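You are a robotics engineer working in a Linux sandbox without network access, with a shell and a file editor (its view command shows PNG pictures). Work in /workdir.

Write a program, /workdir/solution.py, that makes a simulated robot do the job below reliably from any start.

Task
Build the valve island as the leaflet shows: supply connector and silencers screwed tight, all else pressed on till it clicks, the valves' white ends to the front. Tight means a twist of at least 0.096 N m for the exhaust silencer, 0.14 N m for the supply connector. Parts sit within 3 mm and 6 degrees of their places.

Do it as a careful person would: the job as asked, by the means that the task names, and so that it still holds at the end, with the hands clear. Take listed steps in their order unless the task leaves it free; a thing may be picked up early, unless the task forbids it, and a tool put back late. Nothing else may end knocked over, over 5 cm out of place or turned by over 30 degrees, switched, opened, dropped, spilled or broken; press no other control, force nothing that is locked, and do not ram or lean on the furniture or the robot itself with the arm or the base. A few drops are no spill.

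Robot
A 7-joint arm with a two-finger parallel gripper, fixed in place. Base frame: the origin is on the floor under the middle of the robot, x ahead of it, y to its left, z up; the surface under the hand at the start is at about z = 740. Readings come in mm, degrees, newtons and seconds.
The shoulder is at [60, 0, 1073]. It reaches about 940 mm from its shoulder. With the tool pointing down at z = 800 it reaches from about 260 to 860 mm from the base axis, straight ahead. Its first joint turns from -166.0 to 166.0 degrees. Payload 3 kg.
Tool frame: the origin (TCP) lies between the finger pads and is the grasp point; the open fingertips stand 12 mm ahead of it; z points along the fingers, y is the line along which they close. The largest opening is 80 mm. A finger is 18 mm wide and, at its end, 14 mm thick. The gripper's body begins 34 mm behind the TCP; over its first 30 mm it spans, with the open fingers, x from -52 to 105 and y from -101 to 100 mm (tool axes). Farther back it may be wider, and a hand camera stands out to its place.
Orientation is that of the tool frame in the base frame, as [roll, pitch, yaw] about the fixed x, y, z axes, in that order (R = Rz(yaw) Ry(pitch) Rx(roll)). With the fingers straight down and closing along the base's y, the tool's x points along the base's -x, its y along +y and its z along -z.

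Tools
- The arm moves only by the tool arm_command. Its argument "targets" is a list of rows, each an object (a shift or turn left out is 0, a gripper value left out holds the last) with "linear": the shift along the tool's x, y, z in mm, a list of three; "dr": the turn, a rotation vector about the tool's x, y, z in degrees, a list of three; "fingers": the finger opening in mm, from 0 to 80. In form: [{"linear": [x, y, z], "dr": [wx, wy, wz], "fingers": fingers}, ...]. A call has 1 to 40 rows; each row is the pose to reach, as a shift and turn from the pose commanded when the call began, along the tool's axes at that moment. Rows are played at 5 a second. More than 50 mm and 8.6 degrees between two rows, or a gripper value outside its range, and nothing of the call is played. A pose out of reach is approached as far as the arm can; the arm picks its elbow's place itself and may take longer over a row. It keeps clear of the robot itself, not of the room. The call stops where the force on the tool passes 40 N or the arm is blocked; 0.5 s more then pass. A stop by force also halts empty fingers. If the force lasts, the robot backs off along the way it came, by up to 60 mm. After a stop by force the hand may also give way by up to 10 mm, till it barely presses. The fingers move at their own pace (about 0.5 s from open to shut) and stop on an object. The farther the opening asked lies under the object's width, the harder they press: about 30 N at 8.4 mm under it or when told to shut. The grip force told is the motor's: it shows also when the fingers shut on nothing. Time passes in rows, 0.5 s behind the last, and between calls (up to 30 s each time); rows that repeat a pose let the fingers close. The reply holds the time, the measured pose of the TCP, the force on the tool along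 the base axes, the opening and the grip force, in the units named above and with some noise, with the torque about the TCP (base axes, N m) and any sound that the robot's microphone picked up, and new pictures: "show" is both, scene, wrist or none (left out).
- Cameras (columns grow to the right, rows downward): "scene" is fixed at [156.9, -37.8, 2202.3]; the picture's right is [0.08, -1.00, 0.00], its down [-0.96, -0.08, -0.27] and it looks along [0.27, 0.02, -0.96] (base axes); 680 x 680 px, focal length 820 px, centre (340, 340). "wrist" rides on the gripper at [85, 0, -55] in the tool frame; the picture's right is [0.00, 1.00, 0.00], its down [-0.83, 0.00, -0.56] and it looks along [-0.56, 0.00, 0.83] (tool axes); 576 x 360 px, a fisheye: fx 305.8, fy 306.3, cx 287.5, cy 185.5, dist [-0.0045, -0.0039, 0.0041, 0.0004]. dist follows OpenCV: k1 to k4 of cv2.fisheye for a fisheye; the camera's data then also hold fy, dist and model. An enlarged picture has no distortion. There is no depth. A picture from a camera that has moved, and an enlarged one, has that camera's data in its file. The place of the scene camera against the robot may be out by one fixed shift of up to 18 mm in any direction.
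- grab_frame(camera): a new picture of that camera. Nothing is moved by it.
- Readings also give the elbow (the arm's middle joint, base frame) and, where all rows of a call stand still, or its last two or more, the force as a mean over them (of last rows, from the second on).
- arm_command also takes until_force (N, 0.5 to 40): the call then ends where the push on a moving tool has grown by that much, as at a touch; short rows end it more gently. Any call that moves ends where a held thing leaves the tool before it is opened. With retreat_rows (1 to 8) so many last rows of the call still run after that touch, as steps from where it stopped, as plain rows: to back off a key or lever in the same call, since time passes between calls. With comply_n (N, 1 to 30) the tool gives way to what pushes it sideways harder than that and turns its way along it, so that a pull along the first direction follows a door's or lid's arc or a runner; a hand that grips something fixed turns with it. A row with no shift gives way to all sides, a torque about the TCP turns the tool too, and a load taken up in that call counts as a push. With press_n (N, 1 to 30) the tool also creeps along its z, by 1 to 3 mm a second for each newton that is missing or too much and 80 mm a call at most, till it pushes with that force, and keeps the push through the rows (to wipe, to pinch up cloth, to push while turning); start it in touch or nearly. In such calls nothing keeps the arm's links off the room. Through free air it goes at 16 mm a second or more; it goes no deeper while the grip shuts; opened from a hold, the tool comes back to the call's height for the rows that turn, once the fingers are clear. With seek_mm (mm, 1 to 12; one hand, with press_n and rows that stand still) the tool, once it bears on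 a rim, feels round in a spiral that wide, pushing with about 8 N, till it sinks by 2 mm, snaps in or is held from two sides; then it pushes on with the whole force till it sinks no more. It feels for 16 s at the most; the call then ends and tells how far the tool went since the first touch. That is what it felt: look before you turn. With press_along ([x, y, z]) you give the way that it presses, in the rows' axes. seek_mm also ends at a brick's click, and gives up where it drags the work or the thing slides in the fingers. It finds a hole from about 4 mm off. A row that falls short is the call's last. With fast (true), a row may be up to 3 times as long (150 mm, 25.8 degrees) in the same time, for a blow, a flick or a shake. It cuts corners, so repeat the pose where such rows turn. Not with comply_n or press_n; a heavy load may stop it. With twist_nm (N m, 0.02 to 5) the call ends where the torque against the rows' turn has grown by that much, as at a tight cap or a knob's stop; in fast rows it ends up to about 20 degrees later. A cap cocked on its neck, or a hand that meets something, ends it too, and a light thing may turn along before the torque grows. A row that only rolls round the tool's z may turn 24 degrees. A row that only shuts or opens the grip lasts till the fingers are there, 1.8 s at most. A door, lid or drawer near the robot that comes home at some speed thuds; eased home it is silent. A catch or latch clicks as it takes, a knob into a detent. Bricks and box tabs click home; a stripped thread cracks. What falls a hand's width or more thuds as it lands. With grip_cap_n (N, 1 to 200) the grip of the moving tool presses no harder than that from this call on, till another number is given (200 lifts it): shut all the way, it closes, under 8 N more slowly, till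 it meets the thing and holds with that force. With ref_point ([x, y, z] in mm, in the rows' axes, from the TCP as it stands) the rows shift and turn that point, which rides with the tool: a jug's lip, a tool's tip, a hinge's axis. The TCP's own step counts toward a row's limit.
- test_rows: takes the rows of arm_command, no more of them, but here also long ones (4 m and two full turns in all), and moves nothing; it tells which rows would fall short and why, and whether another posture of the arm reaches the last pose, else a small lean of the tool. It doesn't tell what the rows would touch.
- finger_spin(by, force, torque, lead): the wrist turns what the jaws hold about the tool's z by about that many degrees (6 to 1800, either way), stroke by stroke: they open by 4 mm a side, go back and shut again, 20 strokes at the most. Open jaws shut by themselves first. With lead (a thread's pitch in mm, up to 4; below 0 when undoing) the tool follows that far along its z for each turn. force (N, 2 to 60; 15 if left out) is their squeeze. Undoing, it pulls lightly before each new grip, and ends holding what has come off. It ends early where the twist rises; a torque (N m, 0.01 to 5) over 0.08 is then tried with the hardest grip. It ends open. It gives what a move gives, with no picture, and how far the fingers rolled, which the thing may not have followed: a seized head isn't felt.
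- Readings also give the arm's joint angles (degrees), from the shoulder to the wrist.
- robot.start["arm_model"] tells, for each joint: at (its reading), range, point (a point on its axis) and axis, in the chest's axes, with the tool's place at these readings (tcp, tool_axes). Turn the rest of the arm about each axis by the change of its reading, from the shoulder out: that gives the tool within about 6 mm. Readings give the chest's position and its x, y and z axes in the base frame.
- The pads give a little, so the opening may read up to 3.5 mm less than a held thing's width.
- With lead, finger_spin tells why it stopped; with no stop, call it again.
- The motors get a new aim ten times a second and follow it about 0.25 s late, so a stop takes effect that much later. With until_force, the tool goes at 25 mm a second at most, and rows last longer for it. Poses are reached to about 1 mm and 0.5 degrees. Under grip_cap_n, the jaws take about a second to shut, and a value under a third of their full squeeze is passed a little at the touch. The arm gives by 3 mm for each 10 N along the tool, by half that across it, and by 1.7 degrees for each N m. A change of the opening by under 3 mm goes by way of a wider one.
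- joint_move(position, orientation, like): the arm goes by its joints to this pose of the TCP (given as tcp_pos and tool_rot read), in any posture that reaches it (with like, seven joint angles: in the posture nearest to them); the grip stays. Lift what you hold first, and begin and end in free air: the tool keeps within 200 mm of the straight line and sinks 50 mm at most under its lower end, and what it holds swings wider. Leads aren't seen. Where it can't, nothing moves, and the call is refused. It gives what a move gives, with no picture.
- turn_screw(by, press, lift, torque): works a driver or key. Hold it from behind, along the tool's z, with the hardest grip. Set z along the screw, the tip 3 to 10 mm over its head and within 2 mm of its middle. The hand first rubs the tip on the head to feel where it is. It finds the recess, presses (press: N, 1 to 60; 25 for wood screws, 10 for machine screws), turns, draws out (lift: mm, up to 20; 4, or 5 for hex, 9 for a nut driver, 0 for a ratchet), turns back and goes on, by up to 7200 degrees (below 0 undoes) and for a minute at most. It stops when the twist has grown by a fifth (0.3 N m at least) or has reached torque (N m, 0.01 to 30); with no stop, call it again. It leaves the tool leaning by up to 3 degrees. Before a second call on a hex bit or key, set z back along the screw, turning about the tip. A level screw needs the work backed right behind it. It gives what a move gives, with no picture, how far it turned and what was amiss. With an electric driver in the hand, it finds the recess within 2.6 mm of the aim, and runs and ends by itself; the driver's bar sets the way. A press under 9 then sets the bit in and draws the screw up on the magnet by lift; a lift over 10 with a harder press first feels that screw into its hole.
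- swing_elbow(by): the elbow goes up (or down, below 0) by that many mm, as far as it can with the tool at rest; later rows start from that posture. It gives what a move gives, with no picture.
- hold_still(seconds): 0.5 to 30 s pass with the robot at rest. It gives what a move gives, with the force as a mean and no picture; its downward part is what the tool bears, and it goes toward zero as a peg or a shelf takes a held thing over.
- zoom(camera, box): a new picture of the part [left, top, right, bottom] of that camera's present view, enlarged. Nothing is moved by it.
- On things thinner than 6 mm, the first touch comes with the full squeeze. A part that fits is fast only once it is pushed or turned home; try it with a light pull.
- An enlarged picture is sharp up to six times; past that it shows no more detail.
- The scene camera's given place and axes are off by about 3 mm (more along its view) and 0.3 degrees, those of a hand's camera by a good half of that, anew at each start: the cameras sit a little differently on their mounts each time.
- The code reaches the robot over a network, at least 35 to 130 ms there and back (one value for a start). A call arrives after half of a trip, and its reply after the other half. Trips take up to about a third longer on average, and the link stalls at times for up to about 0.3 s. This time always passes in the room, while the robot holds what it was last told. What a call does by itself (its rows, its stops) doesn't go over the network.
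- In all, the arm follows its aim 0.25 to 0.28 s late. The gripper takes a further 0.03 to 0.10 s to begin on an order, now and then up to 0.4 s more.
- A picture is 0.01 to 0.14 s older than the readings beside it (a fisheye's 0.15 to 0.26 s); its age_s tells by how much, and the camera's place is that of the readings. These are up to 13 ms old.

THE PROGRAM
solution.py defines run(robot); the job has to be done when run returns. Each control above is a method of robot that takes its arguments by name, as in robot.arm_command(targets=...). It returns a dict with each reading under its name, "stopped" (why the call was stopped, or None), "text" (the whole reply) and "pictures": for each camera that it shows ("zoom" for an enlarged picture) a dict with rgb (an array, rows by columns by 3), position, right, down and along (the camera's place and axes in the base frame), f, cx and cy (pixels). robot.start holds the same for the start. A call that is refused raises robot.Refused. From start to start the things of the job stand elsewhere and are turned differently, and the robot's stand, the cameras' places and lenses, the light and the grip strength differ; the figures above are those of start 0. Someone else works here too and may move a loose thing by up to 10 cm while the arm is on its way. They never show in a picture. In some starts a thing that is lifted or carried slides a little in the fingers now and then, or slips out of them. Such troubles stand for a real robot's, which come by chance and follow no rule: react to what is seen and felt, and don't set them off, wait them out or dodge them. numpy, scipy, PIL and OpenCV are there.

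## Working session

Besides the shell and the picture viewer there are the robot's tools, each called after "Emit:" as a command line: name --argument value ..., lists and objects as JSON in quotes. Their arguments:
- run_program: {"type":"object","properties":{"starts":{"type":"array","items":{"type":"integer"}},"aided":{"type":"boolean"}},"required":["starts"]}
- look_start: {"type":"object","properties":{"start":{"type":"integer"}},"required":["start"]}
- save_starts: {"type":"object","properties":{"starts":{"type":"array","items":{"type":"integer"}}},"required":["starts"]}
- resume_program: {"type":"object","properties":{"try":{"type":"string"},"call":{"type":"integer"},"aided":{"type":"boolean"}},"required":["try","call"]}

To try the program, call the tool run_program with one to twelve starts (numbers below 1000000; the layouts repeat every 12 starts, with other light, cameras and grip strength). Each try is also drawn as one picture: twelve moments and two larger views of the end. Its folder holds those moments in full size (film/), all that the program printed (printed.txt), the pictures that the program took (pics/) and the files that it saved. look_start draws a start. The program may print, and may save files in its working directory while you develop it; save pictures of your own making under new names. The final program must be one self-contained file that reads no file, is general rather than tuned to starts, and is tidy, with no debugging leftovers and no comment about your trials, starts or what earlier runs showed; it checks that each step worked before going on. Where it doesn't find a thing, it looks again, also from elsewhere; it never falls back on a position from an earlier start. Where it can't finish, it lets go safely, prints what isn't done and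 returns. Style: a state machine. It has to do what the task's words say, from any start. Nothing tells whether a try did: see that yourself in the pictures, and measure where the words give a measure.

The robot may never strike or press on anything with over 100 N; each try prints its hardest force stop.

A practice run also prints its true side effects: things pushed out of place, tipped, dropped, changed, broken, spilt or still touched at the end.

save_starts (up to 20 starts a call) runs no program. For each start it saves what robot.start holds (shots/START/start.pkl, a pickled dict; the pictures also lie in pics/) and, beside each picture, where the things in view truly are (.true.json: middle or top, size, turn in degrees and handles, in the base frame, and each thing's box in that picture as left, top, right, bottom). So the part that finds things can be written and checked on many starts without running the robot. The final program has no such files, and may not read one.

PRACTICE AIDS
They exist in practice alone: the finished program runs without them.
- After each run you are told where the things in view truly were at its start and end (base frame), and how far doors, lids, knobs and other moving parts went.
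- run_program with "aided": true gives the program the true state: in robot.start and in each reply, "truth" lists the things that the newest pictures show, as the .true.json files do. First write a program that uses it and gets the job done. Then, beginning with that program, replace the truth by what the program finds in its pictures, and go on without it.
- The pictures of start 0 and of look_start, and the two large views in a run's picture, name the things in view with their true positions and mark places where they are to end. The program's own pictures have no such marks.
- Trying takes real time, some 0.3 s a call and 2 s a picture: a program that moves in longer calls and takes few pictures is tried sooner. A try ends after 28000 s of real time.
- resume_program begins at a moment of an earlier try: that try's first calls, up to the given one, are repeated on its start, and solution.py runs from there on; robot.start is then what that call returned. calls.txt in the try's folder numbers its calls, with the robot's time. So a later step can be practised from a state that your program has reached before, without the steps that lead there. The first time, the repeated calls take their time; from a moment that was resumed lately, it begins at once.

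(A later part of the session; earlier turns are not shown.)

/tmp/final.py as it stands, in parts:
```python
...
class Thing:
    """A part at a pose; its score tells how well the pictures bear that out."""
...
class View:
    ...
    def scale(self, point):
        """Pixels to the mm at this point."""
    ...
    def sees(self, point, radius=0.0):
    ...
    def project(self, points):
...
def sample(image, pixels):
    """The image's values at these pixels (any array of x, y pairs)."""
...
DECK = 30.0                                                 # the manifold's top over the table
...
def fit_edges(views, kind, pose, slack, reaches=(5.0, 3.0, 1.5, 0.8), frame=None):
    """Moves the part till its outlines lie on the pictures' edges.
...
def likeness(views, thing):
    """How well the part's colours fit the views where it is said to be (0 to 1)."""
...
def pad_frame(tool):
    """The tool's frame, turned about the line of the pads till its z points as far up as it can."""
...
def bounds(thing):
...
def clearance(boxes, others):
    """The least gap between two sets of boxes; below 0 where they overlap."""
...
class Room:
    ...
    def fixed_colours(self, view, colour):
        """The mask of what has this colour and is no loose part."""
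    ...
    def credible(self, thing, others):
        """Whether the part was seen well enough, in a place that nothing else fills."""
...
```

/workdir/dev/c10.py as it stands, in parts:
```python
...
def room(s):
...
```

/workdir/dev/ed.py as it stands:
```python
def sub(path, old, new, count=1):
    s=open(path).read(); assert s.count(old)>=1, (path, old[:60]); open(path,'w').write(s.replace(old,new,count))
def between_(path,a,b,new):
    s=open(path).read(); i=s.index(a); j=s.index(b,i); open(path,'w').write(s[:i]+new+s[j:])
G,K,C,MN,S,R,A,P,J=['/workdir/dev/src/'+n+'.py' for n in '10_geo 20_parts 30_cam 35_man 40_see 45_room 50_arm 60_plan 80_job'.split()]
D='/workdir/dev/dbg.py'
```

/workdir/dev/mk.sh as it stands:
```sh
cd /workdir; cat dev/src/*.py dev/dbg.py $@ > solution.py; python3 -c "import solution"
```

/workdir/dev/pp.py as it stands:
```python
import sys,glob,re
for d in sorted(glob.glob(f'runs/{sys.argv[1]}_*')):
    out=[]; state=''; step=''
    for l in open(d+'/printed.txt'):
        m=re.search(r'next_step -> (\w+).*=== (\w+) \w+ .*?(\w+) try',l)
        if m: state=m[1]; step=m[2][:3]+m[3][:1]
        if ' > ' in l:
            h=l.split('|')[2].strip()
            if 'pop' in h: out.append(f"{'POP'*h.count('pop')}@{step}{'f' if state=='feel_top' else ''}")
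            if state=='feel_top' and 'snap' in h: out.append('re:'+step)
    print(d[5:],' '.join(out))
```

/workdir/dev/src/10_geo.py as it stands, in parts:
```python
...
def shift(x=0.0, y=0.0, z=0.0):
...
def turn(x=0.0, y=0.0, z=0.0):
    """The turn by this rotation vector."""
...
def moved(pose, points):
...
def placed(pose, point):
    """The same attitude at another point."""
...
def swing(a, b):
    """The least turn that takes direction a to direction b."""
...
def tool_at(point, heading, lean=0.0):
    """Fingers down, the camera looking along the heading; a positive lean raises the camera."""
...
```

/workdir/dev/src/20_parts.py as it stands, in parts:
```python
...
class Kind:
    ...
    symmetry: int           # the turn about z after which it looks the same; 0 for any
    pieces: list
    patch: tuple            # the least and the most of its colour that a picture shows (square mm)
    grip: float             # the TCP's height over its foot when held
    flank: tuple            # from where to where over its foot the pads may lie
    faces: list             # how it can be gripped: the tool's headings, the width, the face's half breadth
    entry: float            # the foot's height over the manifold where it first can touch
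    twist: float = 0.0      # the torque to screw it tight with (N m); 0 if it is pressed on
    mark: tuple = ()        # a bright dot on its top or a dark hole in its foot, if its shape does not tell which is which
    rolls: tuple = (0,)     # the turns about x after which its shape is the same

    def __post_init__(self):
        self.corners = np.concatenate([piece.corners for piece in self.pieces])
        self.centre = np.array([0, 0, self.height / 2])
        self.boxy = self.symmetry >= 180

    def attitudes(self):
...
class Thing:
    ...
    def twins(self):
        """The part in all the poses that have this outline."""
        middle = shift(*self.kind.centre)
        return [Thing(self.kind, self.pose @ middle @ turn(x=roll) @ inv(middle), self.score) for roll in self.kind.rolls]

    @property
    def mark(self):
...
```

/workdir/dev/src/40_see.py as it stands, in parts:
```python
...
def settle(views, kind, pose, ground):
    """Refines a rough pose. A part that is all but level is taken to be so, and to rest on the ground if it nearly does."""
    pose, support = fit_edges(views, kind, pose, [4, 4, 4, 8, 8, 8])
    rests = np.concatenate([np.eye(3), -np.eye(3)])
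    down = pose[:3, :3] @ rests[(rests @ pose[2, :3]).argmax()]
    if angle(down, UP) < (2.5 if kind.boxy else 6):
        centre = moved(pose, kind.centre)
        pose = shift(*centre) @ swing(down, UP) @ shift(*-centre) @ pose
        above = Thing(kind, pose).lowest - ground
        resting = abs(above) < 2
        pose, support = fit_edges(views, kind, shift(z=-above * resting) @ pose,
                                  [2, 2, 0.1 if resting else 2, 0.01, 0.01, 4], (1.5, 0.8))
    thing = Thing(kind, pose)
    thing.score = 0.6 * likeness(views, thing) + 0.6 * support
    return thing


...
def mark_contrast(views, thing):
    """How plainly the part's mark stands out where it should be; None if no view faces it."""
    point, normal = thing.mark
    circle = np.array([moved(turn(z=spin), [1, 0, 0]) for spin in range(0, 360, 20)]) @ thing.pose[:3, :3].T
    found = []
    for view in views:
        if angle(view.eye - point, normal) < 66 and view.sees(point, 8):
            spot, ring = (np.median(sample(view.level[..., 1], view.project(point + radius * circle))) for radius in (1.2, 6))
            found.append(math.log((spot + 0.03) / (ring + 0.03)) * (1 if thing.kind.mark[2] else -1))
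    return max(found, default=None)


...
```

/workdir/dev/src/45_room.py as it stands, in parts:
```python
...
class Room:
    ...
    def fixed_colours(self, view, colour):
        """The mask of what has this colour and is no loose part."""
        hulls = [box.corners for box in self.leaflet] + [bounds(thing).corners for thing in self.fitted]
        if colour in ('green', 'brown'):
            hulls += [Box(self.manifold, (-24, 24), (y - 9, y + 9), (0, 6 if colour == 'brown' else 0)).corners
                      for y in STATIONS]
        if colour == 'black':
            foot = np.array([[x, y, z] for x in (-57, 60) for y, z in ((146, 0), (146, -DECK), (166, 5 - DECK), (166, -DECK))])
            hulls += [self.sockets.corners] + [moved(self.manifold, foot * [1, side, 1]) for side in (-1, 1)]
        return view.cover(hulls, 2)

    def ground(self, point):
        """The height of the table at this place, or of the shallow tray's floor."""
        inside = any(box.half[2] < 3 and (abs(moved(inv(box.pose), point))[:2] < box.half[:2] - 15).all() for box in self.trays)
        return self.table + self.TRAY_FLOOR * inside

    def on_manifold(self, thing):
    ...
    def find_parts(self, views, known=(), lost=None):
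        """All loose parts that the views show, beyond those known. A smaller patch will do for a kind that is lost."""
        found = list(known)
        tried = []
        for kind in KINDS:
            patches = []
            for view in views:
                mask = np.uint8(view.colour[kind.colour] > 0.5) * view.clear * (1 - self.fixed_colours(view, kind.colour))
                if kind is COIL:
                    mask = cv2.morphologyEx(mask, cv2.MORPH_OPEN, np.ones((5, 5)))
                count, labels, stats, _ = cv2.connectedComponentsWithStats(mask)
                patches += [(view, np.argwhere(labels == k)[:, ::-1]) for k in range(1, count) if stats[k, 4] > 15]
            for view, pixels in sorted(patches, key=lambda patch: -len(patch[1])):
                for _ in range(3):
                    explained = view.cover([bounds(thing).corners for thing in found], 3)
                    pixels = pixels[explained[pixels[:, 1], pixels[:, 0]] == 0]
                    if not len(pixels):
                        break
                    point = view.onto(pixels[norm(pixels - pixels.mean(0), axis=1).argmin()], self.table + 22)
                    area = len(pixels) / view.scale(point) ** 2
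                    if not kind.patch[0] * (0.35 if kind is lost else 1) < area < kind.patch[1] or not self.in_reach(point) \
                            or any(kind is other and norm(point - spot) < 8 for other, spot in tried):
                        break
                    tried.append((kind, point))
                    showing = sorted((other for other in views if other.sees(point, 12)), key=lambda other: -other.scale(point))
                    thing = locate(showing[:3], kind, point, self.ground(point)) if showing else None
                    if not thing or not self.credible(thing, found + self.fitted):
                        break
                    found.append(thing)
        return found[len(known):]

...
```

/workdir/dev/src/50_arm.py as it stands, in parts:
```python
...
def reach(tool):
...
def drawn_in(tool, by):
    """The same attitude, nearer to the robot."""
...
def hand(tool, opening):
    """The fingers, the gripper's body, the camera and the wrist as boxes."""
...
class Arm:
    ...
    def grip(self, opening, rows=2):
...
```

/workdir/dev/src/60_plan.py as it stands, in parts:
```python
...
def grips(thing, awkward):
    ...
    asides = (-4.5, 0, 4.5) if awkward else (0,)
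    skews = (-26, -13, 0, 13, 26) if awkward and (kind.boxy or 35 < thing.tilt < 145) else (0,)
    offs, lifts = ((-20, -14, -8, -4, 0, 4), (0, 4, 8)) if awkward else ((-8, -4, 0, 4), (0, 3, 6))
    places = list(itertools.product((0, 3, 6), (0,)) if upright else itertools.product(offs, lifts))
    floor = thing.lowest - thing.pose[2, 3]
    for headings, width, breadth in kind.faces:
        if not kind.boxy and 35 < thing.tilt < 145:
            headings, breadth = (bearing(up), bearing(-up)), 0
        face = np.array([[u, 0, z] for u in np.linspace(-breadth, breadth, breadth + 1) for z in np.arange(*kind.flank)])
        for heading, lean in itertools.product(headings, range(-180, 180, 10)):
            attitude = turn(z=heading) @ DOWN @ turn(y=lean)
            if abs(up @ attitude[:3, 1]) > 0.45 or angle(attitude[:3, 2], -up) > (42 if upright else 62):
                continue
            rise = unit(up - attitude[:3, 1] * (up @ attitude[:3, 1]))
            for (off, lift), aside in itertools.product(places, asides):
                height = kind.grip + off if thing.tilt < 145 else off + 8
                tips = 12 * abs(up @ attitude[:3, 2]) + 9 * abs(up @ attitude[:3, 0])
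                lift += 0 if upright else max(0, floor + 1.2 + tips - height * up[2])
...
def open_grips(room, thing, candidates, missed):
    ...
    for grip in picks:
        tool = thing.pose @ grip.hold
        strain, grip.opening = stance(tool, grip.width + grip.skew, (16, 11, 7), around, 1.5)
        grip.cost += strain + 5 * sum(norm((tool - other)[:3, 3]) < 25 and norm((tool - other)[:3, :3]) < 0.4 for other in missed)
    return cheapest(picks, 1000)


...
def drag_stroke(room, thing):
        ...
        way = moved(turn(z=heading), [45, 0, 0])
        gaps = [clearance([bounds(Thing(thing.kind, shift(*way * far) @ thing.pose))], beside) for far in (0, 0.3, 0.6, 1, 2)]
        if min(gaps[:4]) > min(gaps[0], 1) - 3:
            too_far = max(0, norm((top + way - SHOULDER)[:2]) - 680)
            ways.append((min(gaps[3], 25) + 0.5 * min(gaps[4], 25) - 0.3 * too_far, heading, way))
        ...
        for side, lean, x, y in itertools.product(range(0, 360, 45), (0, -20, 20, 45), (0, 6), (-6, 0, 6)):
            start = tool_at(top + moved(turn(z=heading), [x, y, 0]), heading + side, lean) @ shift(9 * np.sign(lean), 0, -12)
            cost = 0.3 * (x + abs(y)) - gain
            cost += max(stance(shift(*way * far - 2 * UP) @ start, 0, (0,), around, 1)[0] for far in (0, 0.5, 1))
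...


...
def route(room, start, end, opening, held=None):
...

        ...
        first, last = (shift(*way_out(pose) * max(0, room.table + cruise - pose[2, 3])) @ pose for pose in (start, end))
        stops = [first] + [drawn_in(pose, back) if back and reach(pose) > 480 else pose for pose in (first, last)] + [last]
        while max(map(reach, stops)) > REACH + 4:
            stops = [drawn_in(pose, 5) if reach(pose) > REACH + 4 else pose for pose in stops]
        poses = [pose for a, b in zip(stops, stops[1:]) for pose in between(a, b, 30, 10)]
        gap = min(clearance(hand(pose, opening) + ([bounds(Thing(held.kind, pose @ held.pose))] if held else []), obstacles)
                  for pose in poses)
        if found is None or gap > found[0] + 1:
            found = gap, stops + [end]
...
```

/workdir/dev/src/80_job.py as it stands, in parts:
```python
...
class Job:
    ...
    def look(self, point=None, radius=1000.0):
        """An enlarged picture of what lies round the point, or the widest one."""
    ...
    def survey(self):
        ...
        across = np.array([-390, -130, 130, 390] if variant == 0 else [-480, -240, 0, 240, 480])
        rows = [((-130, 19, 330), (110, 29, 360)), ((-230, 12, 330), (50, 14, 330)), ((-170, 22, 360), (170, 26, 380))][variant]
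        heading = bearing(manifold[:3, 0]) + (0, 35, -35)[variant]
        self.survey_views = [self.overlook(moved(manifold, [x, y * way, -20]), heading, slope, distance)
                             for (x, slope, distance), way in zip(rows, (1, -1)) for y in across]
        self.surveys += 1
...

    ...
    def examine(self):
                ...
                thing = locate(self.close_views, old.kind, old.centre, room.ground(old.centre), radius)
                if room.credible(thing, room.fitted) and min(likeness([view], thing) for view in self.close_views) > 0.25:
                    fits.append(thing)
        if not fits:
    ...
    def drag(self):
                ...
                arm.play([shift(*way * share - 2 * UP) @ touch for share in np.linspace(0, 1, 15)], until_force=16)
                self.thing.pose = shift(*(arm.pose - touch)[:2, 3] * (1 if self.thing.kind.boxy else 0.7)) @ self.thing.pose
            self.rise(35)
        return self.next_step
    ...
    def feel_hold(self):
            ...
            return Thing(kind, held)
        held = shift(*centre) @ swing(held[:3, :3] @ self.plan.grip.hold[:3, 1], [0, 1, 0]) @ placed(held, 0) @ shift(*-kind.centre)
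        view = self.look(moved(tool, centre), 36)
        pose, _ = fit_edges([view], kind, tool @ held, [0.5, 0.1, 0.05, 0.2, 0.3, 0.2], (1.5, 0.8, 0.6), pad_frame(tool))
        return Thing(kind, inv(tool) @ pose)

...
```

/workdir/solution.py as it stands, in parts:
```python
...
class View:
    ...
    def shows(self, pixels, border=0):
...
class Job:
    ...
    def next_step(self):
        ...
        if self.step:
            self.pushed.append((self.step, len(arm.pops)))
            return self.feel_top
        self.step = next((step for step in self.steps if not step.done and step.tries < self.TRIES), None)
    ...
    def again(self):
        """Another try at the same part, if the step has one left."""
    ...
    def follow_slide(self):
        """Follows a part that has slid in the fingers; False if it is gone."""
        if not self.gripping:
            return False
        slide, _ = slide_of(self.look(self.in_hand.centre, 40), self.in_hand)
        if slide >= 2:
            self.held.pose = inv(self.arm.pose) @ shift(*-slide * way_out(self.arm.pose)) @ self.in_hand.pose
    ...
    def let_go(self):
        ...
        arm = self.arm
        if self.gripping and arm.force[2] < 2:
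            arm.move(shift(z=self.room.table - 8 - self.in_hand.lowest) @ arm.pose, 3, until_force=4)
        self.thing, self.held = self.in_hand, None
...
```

```bash
cd /workdir; python3 - <<'E'
exec(open('/workdir/dev/ed.py').read())
sub(K,"# a bright dot on its top or a dark hole in its foot, if its shape does not tell which is which","# a bright dot on its top or a dark hole in its foot, if the two are shaped alike")
sub(K,"""        return [Thing(self.kind, self.pose @ middle @ turn(x=roll) @ inv(middle), self.score) for roll in self.kind.rolls]
""","""        return [Thing(self.kind, self.pose @ middle @ turn(x=roll) @ inv(middle), self.score)
                for roll in self.kind.rolls]
""")
sub(S,"Refines a rough pose. A part that is all but level is taken to be so, and to rest on the ground if it nearly does.","Refines a rough pose. A part that is all but level, or all but on the ground, is taken to be so.")
sub(S,"""            spot, ring = (np.median(sample(view.level[..., 1], view.project(point + radius * circle))) for radius in (1.2, 6))
""","""            spot, ring = (np.median(sample(view.level[..., 1], view.project(point + radius * circle)))
                          for radius in (1.2, 6))
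""")
sub(R,"""            foot = np.array([[x, y, z] for x in (-57, 60) for y, z in ((146, 0), (146, -DECK), (166, 5 - DECK), (166, -DECK))])
""","""            foot = np.array([[x, y, z] for x in (-57, 60)
                             for y, z in ((146, 0), (146, -DECK), (166, 5 - DECK), (166, -DECK))])
""")
sub(R,"""        inside = any(box.half[2] < 3 and (abs(moved(inv(box.pose), point))[:2] < box.half[:2] - 15).all() for box in self.trays)
""","""        inside = any(box.half[2] < 3 and (abs(moved(inv(box.pose), point))[:2] < box.half[:2] - 15).all()
                     for box in self.trays)
""")
sub(R,"""                mask = np.uint8(view.colour[kind.colour] > 0.5) * view.clear * (1 - self.fixed_colours(view, kind.colour))
""","""                mask = np.uint8(view.colour[kind.colour] > 0.5) * view.clear
                mask *= 1 - self.fixed_colours(view, kind.colour)
""")
sub(R,"""            patches = []
            for view in views:""","""            patches, least = [], kind.patch[0] * (0.35 if kind is lost else 1)
            for view in views:""")
sub(R,"if not kind.patch[0] * (0.35 if kind is lost else 1) < area","if not least < area")
sub(R,"""                    showing = sorted((other for other in views if other.sees(point, 12)), key=lambda other: -other.scale(point))
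""","""                    showing = sorted((other for other in views if other.sees(point, 12)),
                                     key=lambda other: -other.scale(point))
""")
sub(P,"""        face = np.array([[u, 0, z] for u in np.linspace(-breadth, breadth, breadth + 1) for z in np.arange(*kind.flank)])
""","""        face = np.array([[u, 0, z] for u in np.linspace(-breadth, breadth, breadth + 1)
                         for z in np.arange(*kind.flank)])
""")
sub(P,"""        grip.cost += strain + 5 * sum(norm((tool - other)[:3, 3]) < 25 and norm((tool - other)[:3, :3]) < 0.4 for other in missed)
""","""        alike = sum(norm((tool - other)[:3, 3]) < 25 and norm((tool - other)[:3, :3]) < 0.4 for other in missed)
        grip.cost += strain + 5 * alike
""")
sub(P,"""        gaps = [clearance([bounds(Thing(thing.kind, shift(*way * far) @ thing.pose))], beside) for far in (0, 0.3, 0.6, 1, 2)]
""","""        gaps = [clearance([bounds(Thing(thing.kind, shift(*way * far) @ thing.pose))], beside)
                for far in (0, 0.3, 0.6, 1, 2)]
""")
sub(P,"""            start = tool_at(top + moved(turn(z=heading), [x, y, 0]), heading + side, lean) @ shift(9 * np.sign(lean), 0, -12)
""","""            touch = top + moved(turn(z=heading), [x, y, 0])
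            start = tool_at(touch, heading + side, lean) @ shift(9 * np.sign(lean), 0, -12)
""")
sub(P,"""        stops = [first] + [drawn_in(pose, back) if back and reach(pose) > 480 else pose for pose in (first, last)] + [last]
""","""        stops = [first, *(drawn_in(pose, back) if reach(pose) > 480 else pose for pose in (first, last)), last]
""")
sub(P,"""        gap = min(clearance(hand(pose, opening) + ([bounds(Thing(held.kind, pose @ held.pose))] if held else []), obstacles)
                  for pose in poses)
""","""        loads = [[bounds(Thing(held.kind, pose @ held.pose))] if held else [] for pose in poses]
        gap = min(clearance(hand(pose, opening) + load, obstacles) for pose, load in zip(poses, loads))
""")
sub(J,"""        rows = [((-130, 19, 330), (110, 29, 360)), ((-230, 12, 330), (50, 14, 330)), ((-170, 22, 360), (170, 26, 380))][variant]
""","""        rows = [((-130, 19, 330), (110, 29, 360)),
                ((-230, 12, 330), (50, 14, 330)),
                ((-170, 22, 360), (170, 26, 380))][variant]
""")
sub(J,"""                if room.credible(thing, room.fitted) and min(likeness([view], thing) for view in self.close_views) > 0.25:
""","""                in_both = min(likeness([view], thing) for view in self.close_views) > 0.25
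                if in_both and room.credible(thing, room.fitted):
""")
sub(J,"""                self.thing.pose = shift(*(arm.pose - touch)[:2, 3] * (1 if self.thing.kind.boxy else 0.7)) @ self.thing.pose
""","""                drawn = (arm.pose - touch)[:2, 3] * (1 if self.thing.kind.boxy else 0.7)
                self.thing.pose = shift(*drawn) @ self.thing.pose
""")
sub(J,"""        held = shift(*centre) @ swing(held[:3, :3] @ self.plan.grip.hold[:3, 1], [0, 1, 0]) @ placed(held, 0) @ shift(*-kind.centre)
        view = self.look(moved(tool, centre), 36)
        pose, _ = fit_edges([view], kind, tool @ held, [0.5, 0.1, 0.05, 0.2, 0.3, 0.2], (1.5, 0.8, 0.6), pad_frame(tool))
""","""        squaring = swing(held[:3, :3] @ self.plan.grip.hold[:3, 1], [0, 1, 0])
        held = shift(*centre) @ squaring @ placed(held, 0) @ shift(*-kind.centre)
        view, slack = self.look(moved(tool, centre), 36), [0.5, 0.1, 0.05, 0.2, 0.3, 0.2]
        pose, _ = fit_edges([view], kind, tool @ held, slack, (1.5, 0.8, 0.6), pad_frame(tool))
""")
E
cat dev/src/*.py | awk 'length>120{print NR": "length": "$0}'; grep -ln DROP dev/e*.py; cat $(grep -ln DROP dev/e*.py | tail -1); head -20 dev/src/10_geo.py | head -3
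```

```text
dev/e10.py

import random
_run0 = run
def run(robot):
    random.seed(str(robot.start['tcp_pos']) + str(robot.start['wrist_force']) + SEED)
    seen = []
    def hook(n, k):
        j = _S['job']
        if n == 'arm_command' and _S['state'] == 'carry' and j.held and not any(j.held is h for h in seen):
            seen.append(j.held); T = k['targets']
            if random.random() < P_DROP and len(T) > 6:
                a = random.randrange(0, len(T) - 4)
                for i, row in enumerate(T):
                    if i >= a: row['fingers'] = min(80, j.arm.gap + 8) if i < a + 3 else 0
                k['targets'] = T[:a + 3] + [dict(T[a + 2], fingers=0)] * 4; _S['fake'] = 1
                _log('DROP at row', a, 'of', len(T))
    _S['hook'] = hook
    _run0(robot)
SEED, P_DROP = 'b', 0.25
import itertools
import math
from dataclasses import dataclass, replace
```

```bash
cd /workdir; head -5 runs/029_start115/calls.txt; grep -c . runs/029_start115/calls.txt; awk '{print $2}' runs/029_start115/calls.txt | sort | uniq -c | sort -rn | head -5; grep -c "left the tool" runs/029_*/printed.txt | tr '\n' ' '; echo; grep -c "SLID" runs/029_*/printed.txt | cut -d: -f2 | tr '\n' ' '; python3 dev/pp.py 029; python3 dev/st.py 029 'FAULT|INSP|SLID|seek|NOT|recov|let_go|search|unscr' | cut -c1-200
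```

```text
1 2.2 s arm_command
2 2.3 s zoom
3 5.0 s arm_command
4 5.0 s zoom
5 7.1 s arm_command
697
      2 867.9
      2 862.1
      2 734.2
      2 730.5
      2 5.0
runs/029_start112/printed.txt:0 runs/029_start113/printed.txt:1 runs/029_start114/printed.txt:2 runs/029_start115/printed.txt:3 runs/029_start116/printed.txt:0 runs/029_start117/printed.txt:0 runs/029_start118/printed.txt:1 runs/029_start119/printed.txt:0 runs/029_start120/printed.txt:0 runs/029_start121/printed.txt:1 runs/029_start122/printed.txt:0 runs/029_start123/printed.txt:0 
0 0 0 0 0 0 0 0 3 0 0 0 029_start112 POP@sol2 re:sol1 POP@hos2 re:hos1 POP@hos5 re:hos4
029_start113 
029_start114 POP@sol2 re:sol1 POP@sol5 re:sol4
029_start115 POP@sol2 re:sol1 POP@hos5 re:hos4
029_start116 POPPOP@sol2 re:sol2 re:sol1
029_start117 POPPOP@sol2 re:sol2 re:sol1
029_start118 POP@sol2 re:sol2
029_start119 POPPOP@sol2 re:sol2 re:sol1 POP@sol5 re:sol4 POP@hos5 re:hos4
029_start120 POPPOP@sol2 re:sol2 re:sol1 POP@hos5 re:hos4
029_start121 
029_start122 POP@sol2 re:sol2 POP@sol5 re:sol4 POP@hos5 re:hos4
029_start123 POP@sol5 re:sol5
029_start112
   dou1 [w48 r60 0.0,0.0,32.0 l0] seek+
   INSPECT ++++++++N+++++++ ^coil1
029_start113
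   connt [w23 r35 0.0,0.0,29.0 l0] recover85 let_go88 search94
   fitt4 [w14 r26 0.0,0.0,28.0 l0] seek+
   fitt5 [w14 r17.7 0.0,0.0,25.0 l0] seek+
029_start114
   connt [w23 r35 0.0,0.0,29.0 l0] recover84 let_go87 search93
   connt [RELAY w40 r56 6.3,1.9,20.0 l90] [RELAY w23 r39.0 3.0,4.8,26.0 l60] [w23 r35 0.0,0.0,29.0 l0] recover178 let_go181 search187
   connt [RELAY w23 r39.0 4.2,7.5,26.1 l60] let_go209 search218
   connt [RELAY w23 r39.0 4.1,7.6,26.1 l60] [w23 r35 0.0,0.0,29.0 l0] seek-
   sin4 [w48 r60 0.0,0.0,27.0 l10] seek+
   fitt2 [w14 r19.5 0.0,0.0,28.0 l0] seek+
029_start115
   connt [RELAY w40 r56 6.3,1.9,20.0 l90] [RELAY w23 r39.0 4.3,7.3,26.1 l60] [w23 r35 0.0,0.0,29.0 l0] recover154 let_go157 search163
   connt [RELAY w23 r39.0 2.9,5.0,26.0 l60] [w23 r35 0.0,0.0,29.0 l0] seek-
   coil2 [w18 r19.7 0.0,0.0,32.0 l0] recover903 let_go906 search912
   coil5 [RELAY w24 r40.0 0.0,0.0,32.0 l40] recover1086 let_go1089 search1100
   INSPECT +++++++++++N++++
   INSPECT +++++++++++N++++
029_start116
   connt [w23 r35 0.0,0.0,29.0 l0] seek-
   fitt1 [w14 r26 0.0,0.0,28.0 l0] seek+
029_start117
   fitt5 [w14 r15.7 0.0,0.0,25.0 l20] seek- recover1089 [w14 r17.7 0.0,0.0,25.0 l0]
029_start118
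   dou5 [w48 r60 0.0,0.0,32.0 l0] recover740 let_go743 search751
029_start119
   silet [w18 r30 0.0,0.0,34.0 l0] seek-
   sin2 [w48 r60 0.0,0.0,27.0 l0] seek+
   sin4 [w48 r60 0.0,0.0,27.0 l0] seek+
   dou1 [w48 r60 0.0,0.0,32.0 l0] seek+
   coil2 [w18 r19.7 0.0,0.0,32.0 l0] seek+ POP813 ^coil2! ^coil1!
   coil5 [w18 r19.7 0.0,0.0,35.0 l20] POP894 NOTSEEN ^coil5 ^coil4!
   INSPECT ++++++N+++++++++ ^dou1
029_start120
   cove3 [w18 r30 0.0,0.0,20.0 l0] SLID605
   sin2 [w48 r60 0.0,0.0,27.0 l0] seek+
   dou1 [w48 r60 0.0,0.0,32.0 l20] seek+
   coil4 [w18 r30 0.0,0.0,32.0 l0] SLID893
   coil5 [w18 r19.7 0.0,0.0,35.0 l20] NOTSEEN ^coil5
   fitt2 [w14 r17.7 0.0,0.0,25.0 l0] SLID1003
029_start121
   cove3 [w18 r30 0.0,0.0,20.0 l0] recover581 let_go584 search591
   cove3 [w48 r60 0.0,0.0,26.0 l0] seek+
   dou5 [w48 r60 0.0,0.0,32.0 l0] seek+
   coil4 [w18 r30 0.0,0.0,32.0 l0] seek+
029_start122
   coil1 [w18 r30 0.0,0.0,35.0 l0] seek+
   fitt5 [w14 r19.5 0.0,0.0,28.0 l20] seek+ POP1080 ^fitt5 ^fitt4!
029_start123
   connt [w23 r35 0.0,0.0,29.0 l0] seek-
   cove3 [w18 r30 0.0,0.0,20.0 l0] search617
```

```bash
cd /workdir; python3 - <<'E'
exec(open('/workdir/dev/ed.py').read())
sub(G,"import itertools\n",'''"""Builds the valve island as the leaflet shows.

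The hand camera finds the manifold and the parts. In the leaflet's order each part is then looked at closely,
picked (stood upright first if it lies), screwed tight or pressed till it clicks, and checked in its place.
The class Job at the end is the state machine that does this.
"""
import itertools
''')
sub(J,"""            self.pushed.append((self.step, len(arm.pops)))
""","""            print(f'A part came loose: pressing the {self.step.kind.name} on {self.step.place} again.')
            self.pushed.append((self.step, len(arm.pops)))
""")
sub(J,"""        if self.gripping and arm.force[2] < 2:
""","""        if not self.gripping:
            print(f'The {self.held.kind.name} fell from the fingers: looking for it.')
        elif arm.force[2] < 2:
""")
E
cat > dev/final.sh <<'E'
cd /workdir; cat dev/src/*.py | python3 -c "
import sys,re
t=sys.stdin.read()
t=re.sub(r'\n+(# -{20,})',r'\n\n\n\1',t)
open('solution.py','w').write(t.rstrip()+'\n')"; python3 -c "import solution"; md5sum solution.py; wc -l solution.py
E
sh dev/final.sh; python3 - <<'E'
import ast,re,collections
src=open('/workdir/solution.py').read(); t=ast.parse(src)
names=[n.name for n in ast.walk(t) if isinstance(n,(ast.FunctionDef,ast.ClassDef))]+[x.id for n in t.body if isinstance(n,ast.Assign) for tg in n.targets for x in ast.walk(tg) if isinstance(x,ast.Name)]
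print([n for n in names if len(re.findall(r'\b'+n+r'\b',src))<2])
for f in ast.walk(t):
    if isinstance(f,ast.FunctionDef):
        st={x.id for x in ast.walk(f) if isinstance(x,ast.Name) and isinstance(x.ctx,ast.Store)}|{a.arg for a in f.args.args}; ld={x.id for x in ast.walk(f) if isinstance(x,ast.Name) and isinstance(x.ctx,ast.Load)}
        u=st-ld-{'_','self'}
        if u: print(f.name,u)
E
timeout 100 python3 dev/t115b.py | head -3
```

```text
0b77b8693e47ae97dc4d5ddc5eddc68f  solution.py
1812 solution.py
['__post_init__']
0 889 (707, 171, 45, array([ 12., -43.,   0.])) 0.6
  plan 22 34 1.6
10 899 None 0.6
```

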